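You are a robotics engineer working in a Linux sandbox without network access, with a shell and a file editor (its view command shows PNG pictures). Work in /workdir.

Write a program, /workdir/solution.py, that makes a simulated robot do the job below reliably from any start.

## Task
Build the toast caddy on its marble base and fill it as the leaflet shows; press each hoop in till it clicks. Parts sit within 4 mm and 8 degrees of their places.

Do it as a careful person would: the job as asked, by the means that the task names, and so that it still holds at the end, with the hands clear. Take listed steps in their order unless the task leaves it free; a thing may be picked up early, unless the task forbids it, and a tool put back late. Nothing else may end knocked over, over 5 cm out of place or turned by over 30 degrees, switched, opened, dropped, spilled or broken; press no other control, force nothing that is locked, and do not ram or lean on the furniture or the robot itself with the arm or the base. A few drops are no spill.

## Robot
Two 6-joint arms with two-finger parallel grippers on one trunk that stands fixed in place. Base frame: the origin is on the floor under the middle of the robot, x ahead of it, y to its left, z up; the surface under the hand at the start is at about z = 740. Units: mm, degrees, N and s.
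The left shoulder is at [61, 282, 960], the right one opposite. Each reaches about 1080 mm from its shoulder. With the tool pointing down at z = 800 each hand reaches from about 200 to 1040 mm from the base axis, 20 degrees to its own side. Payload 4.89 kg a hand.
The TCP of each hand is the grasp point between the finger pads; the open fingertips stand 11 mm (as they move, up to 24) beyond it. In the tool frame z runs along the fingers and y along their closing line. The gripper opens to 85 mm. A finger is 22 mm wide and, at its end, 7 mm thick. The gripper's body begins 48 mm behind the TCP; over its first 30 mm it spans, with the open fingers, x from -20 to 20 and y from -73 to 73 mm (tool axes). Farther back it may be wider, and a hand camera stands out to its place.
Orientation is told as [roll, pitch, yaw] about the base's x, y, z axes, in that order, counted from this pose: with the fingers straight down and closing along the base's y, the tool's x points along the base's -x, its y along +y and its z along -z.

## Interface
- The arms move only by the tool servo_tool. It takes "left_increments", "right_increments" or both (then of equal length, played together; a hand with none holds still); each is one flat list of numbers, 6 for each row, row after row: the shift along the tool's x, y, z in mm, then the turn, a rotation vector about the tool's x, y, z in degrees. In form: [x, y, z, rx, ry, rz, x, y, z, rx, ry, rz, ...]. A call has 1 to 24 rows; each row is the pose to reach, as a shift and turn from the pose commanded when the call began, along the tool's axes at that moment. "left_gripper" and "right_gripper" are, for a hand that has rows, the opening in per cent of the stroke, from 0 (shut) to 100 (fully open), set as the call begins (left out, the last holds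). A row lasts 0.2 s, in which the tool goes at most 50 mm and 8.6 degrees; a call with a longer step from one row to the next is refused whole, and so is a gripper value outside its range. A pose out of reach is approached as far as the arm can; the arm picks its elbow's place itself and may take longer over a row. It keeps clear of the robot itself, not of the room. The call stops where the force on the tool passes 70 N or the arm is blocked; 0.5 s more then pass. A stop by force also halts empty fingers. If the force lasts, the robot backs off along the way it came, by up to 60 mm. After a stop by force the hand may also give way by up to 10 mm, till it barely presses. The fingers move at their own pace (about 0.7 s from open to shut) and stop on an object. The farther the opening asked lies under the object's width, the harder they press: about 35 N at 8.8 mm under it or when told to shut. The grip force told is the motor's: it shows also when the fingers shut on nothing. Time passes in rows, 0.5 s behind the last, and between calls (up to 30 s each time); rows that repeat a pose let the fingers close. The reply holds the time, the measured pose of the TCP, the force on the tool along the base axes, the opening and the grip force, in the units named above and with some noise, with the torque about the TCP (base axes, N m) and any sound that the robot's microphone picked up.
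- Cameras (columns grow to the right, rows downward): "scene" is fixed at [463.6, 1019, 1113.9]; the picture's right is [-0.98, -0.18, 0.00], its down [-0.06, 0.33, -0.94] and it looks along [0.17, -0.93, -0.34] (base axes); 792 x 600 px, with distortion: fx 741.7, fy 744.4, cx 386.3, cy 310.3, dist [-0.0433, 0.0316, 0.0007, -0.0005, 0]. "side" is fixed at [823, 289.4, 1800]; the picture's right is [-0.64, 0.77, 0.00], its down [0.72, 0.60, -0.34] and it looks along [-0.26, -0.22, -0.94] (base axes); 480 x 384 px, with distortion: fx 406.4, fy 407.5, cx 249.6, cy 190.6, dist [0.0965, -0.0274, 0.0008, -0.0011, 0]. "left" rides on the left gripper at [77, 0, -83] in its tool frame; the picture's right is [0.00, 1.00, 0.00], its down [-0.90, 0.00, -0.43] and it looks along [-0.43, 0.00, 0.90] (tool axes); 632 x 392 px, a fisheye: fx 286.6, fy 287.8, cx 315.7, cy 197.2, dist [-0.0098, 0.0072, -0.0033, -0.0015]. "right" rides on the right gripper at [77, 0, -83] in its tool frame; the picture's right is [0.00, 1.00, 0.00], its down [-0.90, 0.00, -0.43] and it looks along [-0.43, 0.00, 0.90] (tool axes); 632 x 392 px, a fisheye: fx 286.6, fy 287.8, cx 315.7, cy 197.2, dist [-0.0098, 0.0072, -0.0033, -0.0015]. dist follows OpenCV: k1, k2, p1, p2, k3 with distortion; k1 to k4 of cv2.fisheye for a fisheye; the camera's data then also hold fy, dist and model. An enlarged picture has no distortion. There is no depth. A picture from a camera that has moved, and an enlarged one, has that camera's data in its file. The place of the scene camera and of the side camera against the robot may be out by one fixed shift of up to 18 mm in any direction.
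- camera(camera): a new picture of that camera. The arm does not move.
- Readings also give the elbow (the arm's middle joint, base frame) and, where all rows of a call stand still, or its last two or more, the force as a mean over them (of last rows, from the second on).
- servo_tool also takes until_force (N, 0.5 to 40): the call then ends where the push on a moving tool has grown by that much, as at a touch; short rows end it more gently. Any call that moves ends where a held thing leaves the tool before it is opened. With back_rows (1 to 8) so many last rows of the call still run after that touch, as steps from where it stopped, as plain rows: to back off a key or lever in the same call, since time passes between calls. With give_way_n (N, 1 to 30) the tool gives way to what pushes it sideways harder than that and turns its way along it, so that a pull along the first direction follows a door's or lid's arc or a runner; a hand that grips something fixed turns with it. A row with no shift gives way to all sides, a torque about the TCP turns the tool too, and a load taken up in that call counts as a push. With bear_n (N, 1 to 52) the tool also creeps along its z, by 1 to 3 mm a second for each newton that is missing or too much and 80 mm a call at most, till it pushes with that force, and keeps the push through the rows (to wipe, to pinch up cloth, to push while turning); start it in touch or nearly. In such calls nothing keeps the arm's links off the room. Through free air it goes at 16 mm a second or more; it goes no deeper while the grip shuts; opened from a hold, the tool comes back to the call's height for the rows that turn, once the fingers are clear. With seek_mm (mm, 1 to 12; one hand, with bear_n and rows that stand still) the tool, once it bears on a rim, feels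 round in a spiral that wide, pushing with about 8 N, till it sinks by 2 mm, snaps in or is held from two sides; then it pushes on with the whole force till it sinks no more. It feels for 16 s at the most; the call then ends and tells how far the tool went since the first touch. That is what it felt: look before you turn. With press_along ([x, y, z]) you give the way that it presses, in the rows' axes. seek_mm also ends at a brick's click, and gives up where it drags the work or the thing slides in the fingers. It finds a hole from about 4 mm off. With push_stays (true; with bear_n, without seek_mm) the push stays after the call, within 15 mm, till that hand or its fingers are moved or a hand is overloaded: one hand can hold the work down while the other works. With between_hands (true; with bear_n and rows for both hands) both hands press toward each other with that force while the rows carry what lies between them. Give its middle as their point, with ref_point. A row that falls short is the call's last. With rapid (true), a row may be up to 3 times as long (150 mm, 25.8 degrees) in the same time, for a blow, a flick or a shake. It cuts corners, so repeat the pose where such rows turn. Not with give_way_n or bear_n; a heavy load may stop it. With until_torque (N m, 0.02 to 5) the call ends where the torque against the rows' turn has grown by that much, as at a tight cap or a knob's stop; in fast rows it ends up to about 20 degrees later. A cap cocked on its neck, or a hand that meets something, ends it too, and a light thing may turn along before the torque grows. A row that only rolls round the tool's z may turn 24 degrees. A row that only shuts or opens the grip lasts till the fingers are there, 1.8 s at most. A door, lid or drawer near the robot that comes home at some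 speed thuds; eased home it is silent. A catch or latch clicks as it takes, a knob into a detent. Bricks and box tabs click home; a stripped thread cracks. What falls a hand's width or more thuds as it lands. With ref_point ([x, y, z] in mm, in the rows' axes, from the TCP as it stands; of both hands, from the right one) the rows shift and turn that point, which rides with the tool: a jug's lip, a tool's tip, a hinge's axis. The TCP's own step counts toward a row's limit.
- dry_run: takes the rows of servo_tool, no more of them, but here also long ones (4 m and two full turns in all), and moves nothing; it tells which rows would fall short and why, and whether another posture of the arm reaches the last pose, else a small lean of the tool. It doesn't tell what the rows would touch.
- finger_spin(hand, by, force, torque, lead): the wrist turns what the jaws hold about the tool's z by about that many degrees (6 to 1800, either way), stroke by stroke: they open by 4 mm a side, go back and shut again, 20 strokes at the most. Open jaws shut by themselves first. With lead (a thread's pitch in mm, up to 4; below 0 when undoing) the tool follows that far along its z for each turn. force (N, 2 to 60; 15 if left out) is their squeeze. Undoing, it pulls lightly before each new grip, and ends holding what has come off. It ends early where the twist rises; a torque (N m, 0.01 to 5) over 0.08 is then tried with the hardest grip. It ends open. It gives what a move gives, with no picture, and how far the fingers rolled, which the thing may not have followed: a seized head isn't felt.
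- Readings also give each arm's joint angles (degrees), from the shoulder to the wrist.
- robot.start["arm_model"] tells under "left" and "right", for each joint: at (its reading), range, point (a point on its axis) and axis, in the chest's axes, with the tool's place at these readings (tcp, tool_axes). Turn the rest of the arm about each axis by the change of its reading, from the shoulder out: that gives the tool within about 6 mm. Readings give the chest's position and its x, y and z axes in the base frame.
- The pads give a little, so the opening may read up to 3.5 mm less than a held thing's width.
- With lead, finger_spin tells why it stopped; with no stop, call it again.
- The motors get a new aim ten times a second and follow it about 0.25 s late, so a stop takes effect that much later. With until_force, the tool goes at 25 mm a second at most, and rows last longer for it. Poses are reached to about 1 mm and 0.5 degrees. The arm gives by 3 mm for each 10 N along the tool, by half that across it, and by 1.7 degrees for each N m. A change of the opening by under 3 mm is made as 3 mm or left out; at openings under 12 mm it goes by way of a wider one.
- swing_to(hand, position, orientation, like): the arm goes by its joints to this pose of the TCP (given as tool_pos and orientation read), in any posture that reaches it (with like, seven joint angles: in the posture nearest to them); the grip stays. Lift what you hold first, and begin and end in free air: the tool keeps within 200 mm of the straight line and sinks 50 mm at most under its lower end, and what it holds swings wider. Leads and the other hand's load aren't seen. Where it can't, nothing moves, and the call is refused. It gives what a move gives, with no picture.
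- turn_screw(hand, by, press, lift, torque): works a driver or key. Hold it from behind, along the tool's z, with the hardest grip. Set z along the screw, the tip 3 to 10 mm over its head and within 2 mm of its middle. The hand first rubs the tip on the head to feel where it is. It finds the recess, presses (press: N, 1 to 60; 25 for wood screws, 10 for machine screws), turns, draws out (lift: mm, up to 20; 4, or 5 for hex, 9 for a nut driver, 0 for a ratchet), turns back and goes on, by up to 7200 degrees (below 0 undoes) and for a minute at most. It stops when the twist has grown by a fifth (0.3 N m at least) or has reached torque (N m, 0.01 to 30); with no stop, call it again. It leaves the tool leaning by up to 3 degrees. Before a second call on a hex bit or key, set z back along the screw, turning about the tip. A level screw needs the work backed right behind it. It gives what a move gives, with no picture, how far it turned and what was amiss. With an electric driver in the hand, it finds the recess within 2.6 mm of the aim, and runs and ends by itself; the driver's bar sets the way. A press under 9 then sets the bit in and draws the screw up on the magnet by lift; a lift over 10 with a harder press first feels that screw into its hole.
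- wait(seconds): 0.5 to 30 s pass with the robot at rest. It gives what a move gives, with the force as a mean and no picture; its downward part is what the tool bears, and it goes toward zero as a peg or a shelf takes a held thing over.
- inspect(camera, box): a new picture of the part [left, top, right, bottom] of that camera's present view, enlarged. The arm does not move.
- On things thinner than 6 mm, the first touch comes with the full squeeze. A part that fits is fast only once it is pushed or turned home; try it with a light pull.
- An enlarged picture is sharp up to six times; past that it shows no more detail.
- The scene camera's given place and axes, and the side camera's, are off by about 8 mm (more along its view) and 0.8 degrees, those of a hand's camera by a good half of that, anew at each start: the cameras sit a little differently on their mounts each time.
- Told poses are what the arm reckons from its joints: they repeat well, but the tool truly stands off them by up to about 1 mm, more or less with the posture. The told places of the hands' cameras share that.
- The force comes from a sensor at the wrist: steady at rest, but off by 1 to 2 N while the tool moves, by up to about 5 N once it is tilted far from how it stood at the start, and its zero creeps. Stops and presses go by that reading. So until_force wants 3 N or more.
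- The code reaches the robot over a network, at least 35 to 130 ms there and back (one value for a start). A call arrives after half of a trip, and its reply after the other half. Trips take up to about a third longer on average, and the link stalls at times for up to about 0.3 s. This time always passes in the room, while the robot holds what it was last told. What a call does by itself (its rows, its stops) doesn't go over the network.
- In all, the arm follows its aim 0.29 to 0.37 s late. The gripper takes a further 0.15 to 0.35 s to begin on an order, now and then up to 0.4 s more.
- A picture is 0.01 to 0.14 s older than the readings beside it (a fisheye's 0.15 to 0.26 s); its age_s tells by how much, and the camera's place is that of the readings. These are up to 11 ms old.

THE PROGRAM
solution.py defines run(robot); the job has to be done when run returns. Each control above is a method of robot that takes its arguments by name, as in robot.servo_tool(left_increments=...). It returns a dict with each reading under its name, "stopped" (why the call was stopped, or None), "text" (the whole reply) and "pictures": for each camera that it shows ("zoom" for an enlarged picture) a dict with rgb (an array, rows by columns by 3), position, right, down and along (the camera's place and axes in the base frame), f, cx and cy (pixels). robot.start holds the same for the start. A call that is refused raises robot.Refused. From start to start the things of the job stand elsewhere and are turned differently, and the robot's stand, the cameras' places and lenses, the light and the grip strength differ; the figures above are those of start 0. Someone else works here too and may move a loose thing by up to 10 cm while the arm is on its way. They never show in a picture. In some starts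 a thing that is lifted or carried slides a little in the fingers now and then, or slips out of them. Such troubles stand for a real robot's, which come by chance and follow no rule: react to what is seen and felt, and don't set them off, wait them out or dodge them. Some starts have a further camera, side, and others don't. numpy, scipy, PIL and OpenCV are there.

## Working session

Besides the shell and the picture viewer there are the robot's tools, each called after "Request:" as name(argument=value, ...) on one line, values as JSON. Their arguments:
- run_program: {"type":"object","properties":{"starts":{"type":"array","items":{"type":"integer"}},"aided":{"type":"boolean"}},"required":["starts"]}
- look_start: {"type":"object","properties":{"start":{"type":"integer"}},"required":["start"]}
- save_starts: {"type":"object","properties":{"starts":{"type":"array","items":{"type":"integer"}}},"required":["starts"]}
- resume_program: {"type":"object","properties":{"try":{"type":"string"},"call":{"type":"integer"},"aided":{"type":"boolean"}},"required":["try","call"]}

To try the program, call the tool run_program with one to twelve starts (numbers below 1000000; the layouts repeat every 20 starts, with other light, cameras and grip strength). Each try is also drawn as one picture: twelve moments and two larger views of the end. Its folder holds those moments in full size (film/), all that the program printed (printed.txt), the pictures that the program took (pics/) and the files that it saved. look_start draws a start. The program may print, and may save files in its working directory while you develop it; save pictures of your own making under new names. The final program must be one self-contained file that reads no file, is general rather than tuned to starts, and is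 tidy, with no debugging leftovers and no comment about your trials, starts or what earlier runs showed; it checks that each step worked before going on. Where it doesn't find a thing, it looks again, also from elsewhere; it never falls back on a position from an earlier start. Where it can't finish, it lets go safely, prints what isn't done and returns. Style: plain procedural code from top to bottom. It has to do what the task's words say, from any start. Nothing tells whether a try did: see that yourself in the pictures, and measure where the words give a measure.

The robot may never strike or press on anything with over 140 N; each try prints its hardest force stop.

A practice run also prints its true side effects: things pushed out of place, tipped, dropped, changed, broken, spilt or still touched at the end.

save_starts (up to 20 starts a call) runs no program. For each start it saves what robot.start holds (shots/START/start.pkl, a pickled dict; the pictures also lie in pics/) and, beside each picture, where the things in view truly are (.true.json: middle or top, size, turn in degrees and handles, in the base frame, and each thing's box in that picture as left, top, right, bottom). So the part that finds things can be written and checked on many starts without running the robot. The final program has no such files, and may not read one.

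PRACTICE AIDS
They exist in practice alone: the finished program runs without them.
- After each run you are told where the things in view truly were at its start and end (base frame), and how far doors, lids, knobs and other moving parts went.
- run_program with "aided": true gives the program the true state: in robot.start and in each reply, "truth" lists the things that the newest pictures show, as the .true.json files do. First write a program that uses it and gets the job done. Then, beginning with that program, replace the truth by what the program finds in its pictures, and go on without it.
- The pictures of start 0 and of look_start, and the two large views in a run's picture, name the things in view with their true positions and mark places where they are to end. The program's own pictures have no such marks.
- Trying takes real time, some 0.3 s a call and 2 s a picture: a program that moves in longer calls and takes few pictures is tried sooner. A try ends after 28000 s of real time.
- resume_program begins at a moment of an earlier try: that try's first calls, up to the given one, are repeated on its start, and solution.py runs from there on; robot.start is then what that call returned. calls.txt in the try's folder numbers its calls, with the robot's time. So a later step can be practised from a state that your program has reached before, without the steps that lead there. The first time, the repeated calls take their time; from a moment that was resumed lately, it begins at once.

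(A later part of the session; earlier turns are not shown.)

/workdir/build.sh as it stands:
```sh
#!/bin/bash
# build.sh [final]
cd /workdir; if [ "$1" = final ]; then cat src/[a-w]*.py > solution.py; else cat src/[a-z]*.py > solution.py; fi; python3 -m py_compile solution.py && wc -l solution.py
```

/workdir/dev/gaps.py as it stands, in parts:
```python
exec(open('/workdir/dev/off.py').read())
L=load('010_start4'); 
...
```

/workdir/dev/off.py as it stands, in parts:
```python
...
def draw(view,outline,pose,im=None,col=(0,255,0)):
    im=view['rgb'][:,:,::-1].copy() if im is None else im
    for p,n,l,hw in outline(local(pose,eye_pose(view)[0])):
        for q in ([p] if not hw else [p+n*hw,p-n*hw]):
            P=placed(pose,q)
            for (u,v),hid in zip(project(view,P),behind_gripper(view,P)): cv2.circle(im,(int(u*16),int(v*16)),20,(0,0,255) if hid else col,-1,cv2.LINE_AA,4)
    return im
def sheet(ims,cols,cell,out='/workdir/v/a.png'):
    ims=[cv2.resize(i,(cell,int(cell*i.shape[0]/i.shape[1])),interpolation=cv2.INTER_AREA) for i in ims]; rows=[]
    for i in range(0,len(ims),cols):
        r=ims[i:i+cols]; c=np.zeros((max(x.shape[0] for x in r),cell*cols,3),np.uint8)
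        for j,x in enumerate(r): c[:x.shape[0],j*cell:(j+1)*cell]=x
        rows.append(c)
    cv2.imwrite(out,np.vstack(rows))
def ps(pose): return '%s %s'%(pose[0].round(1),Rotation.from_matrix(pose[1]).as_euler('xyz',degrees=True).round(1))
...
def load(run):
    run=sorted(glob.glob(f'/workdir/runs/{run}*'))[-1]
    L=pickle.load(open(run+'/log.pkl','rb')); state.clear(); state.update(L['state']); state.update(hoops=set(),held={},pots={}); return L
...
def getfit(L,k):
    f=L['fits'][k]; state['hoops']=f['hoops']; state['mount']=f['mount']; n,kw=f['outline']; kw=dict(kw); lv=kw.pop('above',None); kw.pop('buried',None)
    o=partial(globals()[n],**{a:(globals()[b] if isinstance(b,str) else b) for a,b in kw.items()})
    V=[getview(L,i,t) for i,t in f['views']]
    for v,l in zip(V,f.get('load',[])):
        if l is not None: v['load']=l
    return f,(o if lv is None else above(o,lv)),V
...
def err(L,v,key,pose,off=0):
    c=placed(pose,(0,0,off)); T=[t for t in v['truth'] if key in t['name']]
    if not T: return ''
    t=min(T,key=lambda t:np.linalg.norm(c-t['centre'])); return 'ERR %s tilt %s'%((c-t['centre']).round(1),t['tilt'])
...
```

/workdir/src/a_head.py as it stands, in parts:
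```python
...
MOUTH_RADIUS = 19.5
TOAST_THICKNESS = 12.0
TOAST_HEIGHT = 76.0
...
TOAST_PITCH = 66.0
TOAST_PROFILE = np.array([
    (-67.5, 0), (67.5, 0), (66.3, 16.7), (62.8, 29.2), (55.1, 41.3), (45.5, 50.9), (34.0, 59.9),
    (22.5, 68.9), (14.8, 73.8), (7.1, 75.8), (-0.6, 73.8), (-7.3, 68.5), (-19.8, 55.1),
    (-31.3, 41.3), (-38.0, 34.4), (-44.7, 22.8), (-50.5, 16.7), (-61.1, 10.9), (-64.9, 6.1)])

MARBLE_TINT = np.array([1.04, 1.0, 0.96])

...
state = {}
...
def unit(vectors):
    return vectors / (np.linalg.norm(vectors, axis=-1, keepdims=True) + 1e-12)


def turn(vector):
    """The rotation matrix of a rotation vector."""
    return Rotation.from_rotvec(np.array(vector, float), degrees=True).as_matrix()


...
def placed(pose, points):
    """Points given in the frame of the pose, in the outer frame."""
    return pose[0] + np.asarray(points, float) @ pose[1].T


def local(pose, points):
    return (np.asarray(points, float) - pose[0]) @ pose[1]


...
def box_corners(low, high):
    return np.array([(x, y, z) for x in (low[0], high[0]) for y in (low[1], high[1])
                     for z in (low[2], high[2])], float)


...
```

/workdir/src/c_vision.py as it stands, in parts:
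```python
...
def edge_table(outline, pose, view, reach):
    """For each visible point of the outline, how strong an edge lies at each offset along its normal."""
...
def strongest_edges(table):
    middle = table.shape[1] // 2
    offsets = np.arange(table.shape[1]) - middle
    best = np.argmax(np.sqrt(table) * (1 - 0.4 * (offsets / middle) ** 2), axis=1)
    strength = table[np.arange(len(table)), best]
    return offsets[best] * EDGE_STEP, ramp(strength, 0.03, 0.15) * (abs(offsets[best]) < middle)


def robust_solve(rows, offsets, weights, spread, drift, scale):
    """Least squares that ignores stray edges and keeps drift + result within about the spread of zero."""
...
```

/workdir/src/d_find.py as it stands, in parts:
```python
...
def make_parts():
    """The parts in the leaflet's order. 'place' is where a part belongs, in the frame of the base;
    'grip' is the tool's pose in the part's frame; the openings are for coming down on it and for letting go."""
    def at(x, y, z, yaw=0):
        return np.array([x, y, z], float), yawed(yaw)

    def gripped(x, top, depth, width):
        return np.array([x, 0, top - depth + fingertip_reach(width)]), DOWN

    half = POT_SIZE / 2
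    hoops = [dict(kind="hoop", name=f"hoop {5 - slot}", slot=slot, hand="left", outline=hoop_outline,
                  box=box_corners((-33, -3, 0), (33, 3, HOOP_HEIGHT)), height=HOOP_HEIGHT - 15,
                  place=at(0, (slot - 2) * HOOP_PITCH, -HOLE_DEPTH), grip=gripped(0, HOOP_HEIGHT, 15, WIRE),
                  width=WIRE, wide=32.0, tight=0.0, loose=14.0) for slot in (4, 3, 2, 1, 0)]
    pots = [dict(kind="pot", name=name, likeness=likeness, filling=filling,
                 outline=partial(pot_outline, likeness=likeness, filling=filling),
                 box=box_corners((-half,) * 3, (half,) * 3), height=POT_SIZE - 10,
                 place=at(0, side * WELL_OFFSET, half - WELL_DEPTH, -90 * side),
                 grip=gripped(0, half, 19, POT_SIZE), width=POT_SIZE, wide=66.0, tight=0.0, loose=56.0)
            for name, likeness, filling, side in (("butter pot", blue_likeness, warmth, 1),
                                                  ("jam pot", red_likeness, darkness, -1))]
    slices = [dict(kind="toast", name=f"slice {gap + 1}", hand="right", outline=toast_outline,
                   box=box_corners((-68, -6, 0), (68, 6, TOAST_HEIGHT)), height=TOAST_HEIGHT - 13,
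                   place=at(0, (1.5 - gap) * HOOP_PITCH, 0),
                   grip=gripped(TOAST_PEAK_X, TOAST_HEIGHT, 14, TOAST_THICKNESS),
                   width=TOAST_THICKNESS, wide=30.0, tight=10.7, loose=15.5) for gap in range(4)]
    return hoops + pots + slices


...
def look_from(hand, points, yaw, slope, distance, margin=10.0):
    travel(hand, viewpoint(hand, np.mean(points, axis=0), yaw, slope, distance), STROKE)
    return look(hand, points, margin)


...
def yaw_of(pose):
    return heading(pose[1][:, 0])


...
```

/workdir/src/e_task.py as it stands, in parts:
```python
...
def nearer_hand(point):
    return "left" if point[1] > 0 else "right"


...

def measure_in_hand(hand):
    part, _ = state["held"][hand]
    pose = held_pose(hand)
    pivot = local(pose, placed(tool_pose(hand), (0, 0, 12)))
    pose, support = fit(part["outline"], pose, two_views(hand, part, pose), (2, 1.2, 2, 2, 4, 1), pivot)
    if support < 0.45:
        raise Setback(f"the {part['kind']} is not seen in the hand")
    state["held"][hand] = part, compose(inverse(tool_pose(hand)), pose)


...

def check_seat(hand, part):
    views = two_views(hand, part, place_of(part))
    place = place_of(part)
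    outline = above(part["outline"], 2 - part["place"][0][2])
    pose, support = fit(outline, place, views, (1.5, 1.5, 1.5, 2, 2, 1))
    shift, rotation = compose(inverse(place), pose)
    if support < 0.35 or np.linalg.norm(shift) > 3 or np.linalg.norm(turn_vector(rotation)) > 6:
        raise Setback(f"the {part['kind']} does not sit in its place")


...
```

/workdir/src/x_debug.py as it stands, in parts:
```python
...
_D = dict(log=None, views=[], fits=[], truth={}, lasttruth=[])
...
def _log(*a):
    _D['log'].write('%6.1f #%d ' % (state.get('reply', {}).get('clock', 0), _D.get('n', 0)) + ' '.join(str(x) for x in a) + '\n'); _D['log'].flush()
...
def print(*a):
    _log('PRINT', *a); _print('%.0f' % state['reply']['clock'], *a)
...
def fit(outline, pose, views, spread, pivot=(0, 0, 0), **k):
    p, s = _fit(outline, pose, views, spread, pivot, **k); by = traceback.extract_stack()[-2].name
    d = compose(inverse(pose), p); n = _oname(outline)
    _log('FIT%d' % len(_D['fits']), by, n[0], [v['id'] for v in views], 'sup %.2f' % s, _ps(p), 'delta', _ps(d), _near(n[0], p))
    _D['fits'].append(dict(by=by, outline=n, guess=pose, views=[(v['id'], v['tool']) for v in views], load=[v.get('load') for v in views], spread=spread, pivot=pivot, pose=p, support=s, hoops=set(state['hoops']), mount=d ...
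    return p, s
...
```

View /workdir/v/a.png

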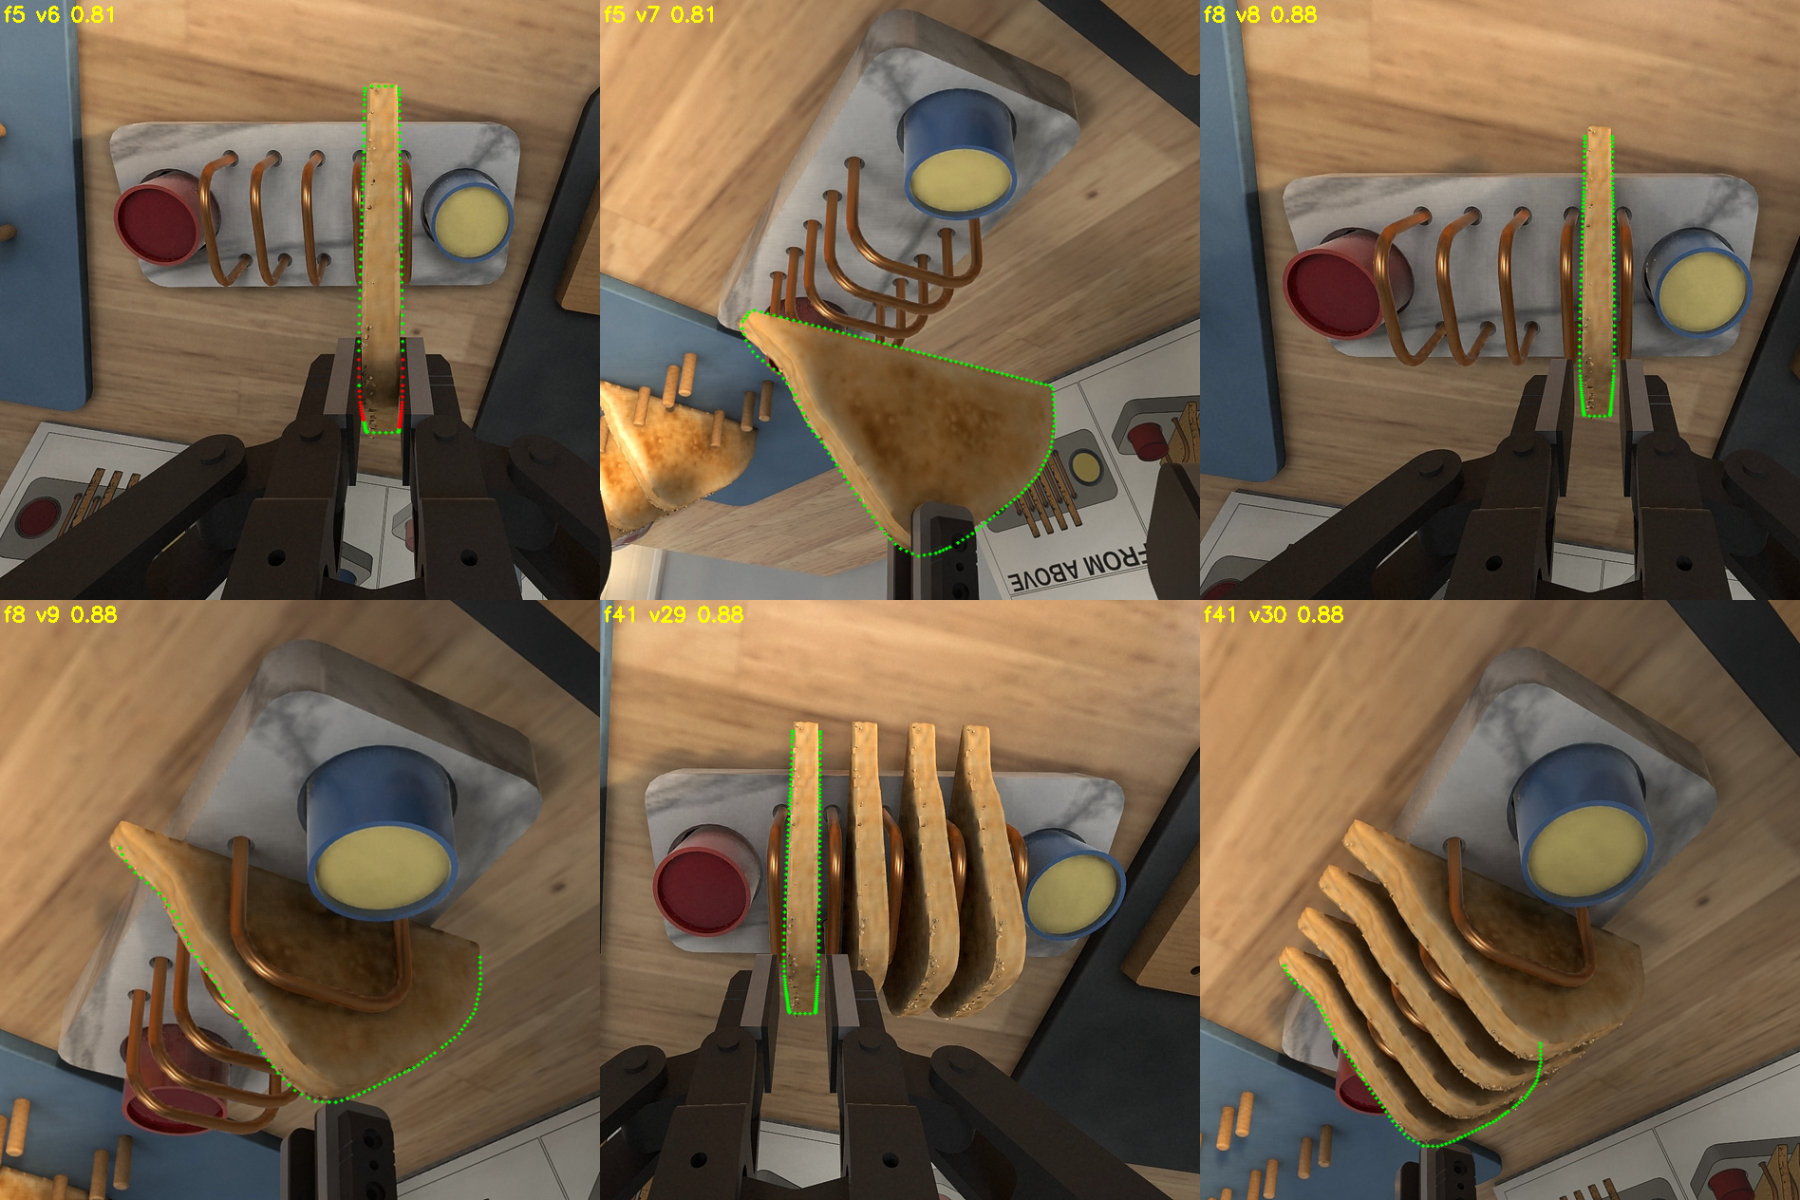

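```bash
cd /workdir && cat > dev/prof.py <<'E'
exec(open('/workdir/dev/off.py').read())
L=load('014_start4'); items=[]
for k,f in enumerate(L['fits']):
    if f['outline'][0]=='toast_outline' and f['support']>0.7:
        f,o,V=getfit(L,k); c=placed(f['pose'],(0,0,38))
        t=min([t for t in V[0]['truth'] if 'toast' in t['name']],key=lambda t:np.linalg.norm(c-t['centre']))
        R=f['pose'][1]; R=turn([0,0,yaw_of(f['pose'])])@turn([Rotation.from_matrix(R).as_euler('xyz',degrees=True)[0],0,0])
        tp=(np.array(t['centre'])+[-0.3,-0.3,-0.3]-R@[0,0,38],R)
        if f['by']=='check_seat' and k>10: V=V[:1]
        items.append([f['by'],tp,tp,V])
P=np.array([(-67.5,0),(67.5,0),(67.5,8),(66.3,16.7),(62.8,29.2),(55.1,41.3),(45.5,50.9),(34.0,59.9),(22.5,68.9),(14.8,73.8),(7.1,75.8),(-0.6,73.8),(-7.3,68.5),(-19.8,55.1),(-31.3,41.3),(-38.0,33),(-44.7,22.8),(-50.5,16.7),(-61.1,10.9),(-67.5,6.1)])
for it in range(6):
    TOAST_PROFILE=P; A=[];B=[];W=[]
    S=np.roll(P,-1,0)-P; N=unit(np.column_stack([S[:,1],-S[:,0]])); VN=unit(N+np.roll(N,1,0))
    for item in items:
        by,tp,pose,V=item
        pose,s=fit(toast_outline,tp,V,(0.15,0.8,0.1,1,0.15 if by!='measure_in_hand' else 0.7,0.5)); item[2]=pose
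        for v in V:
            p,n,t=edge_table(toast_outline,pose,v,4 if it<3 else 1.5); r,w=strongest_edges(t); q=local(pose,p)[:,[0,2]]; nl=n@pose[1]
            u=np.clip(np.einsum('kij,ij->ki',q[:,None]-P,S)/np.sum(S*S,1),0,1); d=np.linalg.norm(q[:,None]-P-u[...,None]*S,axis=-1); i=d.argmin(1); u=u[np.arange(len(i)),i]
            a=np.zeros((len(i),2*len(P)+1)); j=(i+1)%len(P)
            for c in (0,1):
                a[np.arange(len(i)),2*i+c]=nl[:,2*c]*(1-u); a[np.arange(len(i)),2*j+c]=nl[:,2*c]*u
            a[:,-1]=abs(nl[:,1])/2; A.append(a);B.append(r);W.append(w)
    A,B,W=np.vstack(A),np.concatenate(B),np.concatenate(W); sp=np.full(A.shape[1],0.6); sp[[1,3]]=0.001
    x=robust_solve(A,B,W,sp,np.zeros(len(sp)),1.0 if it<3 else .5); P=P+x[:-1].reshape(-1,2); TOAST_THICKNESS+=x[-1]; print(it,np.sqrt(np.average(B**2,weights=W)),TOAST_THICKNESS)
print([tuple(float(round(a,1)) for a in p) for p in P]); TOAST_PROFILE=P; ims=[]
for k,f in enumerate(L['fits']):
    if f['outline'][0]=='toast_outline' and f['support']>0.7:
        f,o,V=getfit(L,k); p,s=fit(toast_outline,f['guess'],V,f['spread'],f['pivot']); print(f['by'],'%.2f -> %.2f'%(f['support'],s),err(L,V[0],'toast',p,38),ps(p)[-18:])
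        if k in (5,8,0): ims.append(draw(V[-1],toast_outline,p))
sheet(ims,3,600)
E
python3 dev/prof.py
```

```text
0 0.9925433316256952 11.642908857699673
1 0.8652196532180972 11.394190931826145
2 0.8070576472857774 11.260899474196528
3 0.37265665500654144 11.231241065170085
4 0.3700456624187427 11.211239538740607
5 0.36923148727896704 11.192060333801606
[(-69.9, 0.0), (67.6, 0.0), (67.0, 8.0), (66.6, 17.4), (63.7, 28.9), (55.7, 42.2), (45.3, 50.8), (33.7, 59.6), (21.4, 67.5), (13.7, 71.5), (6.9, 75.5), (-0.9, 74.6), (-8.4, 69.4), (-20.7, 56.0), (-32.3, 42.2), (-40.1, 34.4), (-46.9, 24.5), (-51.1, 16.7), (-60.1, 9.3), (-66.8, 5.4)]
toast_in_rack 0.85 -> 0.86 ERR [-0.1 -0.4 -0.2] tilt 0 ] [ 0.3  0.1 -3.6]
pick 0.96 -> 0.97 ERR [-0.7 -0.2 -0.2] tilt 0 ] [ 0.1 -0.3 -3.6]
measure_in_hand 0.81 -> 0.89 ERR [ 0.  -0.3  0.3] tilt 1 ] [ 0.7  0.2 10. ]
check_seat 0.88 -> 0.90 ERR [-0.2 -0.5  0.2] tilt 0 ] [-0.3  0.3 10. ]
toast_in_rack 0.96 -> 0.95 ERR [-1.1  0.  -0.3] tilt 0 ] [ 0.4 -0.1 -3.5]
pick 0.94 -> 0.95 ERR [-1.3 -0.  -0.2] tilt 0 ] [ 0.2 -0.2 -3.5]
measure_in_hand 0.80 -> 0.84 ERR [ 0.6 -0.5  1.1] tilt 0 ] [-0.4  0.4 10.1]
check_seat 0.83 -> 0.76 ERR [ 0.1 -0.1  0.5] tilt 0 ] [ 0.2  0.3 10.6]
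toast_in_rack 0.96 -> 0.99 ERR [-1.3 -0.2 -0.2] tilt 0 ] [ 0.1 -0.1 -3.7]
pick 0.94 -> 0.90 ERR [-3.2  0.2 -0.2] tilt 0 ] [ 0.  -0.2 -3.8]
measure_in_hand 0.83 -> 0.85 ERR [ 0.4 -1.1 -0.2] tilt 0 ] [-0.5  0.3 10.1]
check_seat 0.88 -> 0.78 ERR [-0.9 -0.3  0.5] tilt 0 ] [-0.2 -0.1 10.4]
toast_in_rack 0.96 -> 0.97 ERR [-0.9  0.2 -0.2] tilt 0 ] [-0.1  0.1 -3.6]
pick 0.93 -> 0.96 ERR [-0.9  0.3 -0.1] tilt 0 ] [ 0.  -0.5 -3.7]
measure_in_hand 0.86 -> 0.85 ERR [ 0.1 -0.2  0.1] tilt 0 ] [-0.4  0.5 10.4]
check_seat 0.88 -> 0.79 ERR [-0.2  0.2  0.5] tilt 0 ] [-0.1  0.2 10.5]
```

View /workdir/v/a.png

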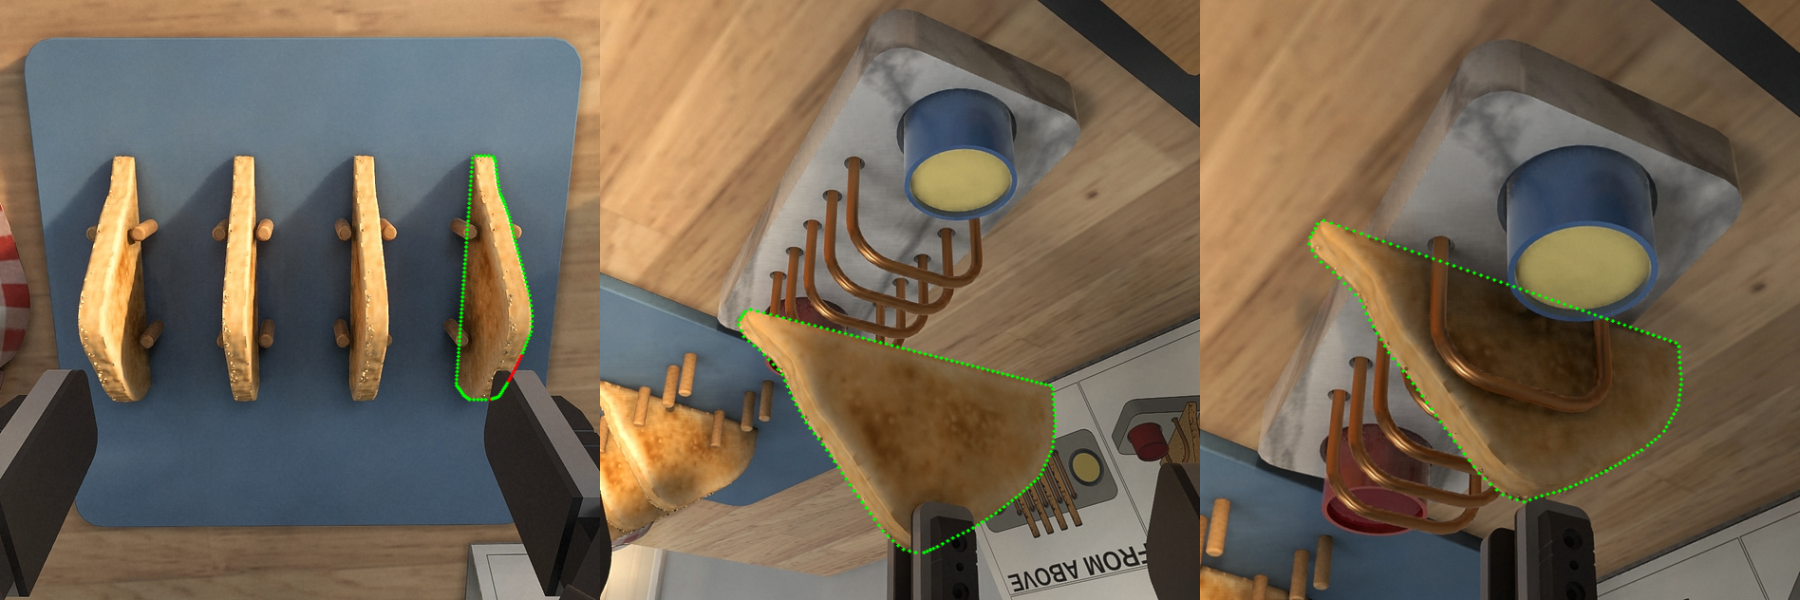

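```bash
cd /workdir && python3 - <<'E'
p='src/a_head.py'; s=open(p).read()
a=s.index('TOAST_PROFILE'); b=s.index('MARBLE_TINT')
s=s[:a]+'''TOAST_PROFILE = np.array([
    (-69.5, 0), (68, 0), (66.6, 17.4), (63.7, 28.9), (55.7, 42.2), (45.3, 50.8), (33.7, 59.6), (21.4, 68),
    (13.7, 73), (6.9, 75.5), (-0.9, 74.6), (-8.4, 69.4), (-20.7, 56), (-32.3, 42.2), (-40.1, 34),
    (-46.9, 24.5), (-51.1, 16.7), (-60.1, 9.3), (-66.8, 5.4)])

'''+s[b:]
s=s.replace("TOAST_THICKNESS = 12.0","TOAST_THICKNESS = 11.5")
open(p,'w').write(s)
E
cat > src/y_tmp.py <<'E'
_fetch = fetch
def fetch(part):
    if state.get("last seen") is not None:
        place = np.append(state.pop("last seen")[:2], state["table"] + 30)
        hand = nearer_hand(place)
        for yaw, slope in ((-60, 28), (0, 10), (60, 28)):
            v = look_from(hand, place + box_corners((-90, -90, 0), (90, 90, 0)), yaw, slope, 330, 10)
        _log('DROP', part['name'], v['id'], place.round(), [(t['name'], t['centre'], t['yaw'], t['tilt']) for t in _D['lasttruth'] if part['kind'] in t['name']])
    _fetch(part)
E
python3 dev/mkresume.py; ./build.sh
```

```text
1412 solution.py
```

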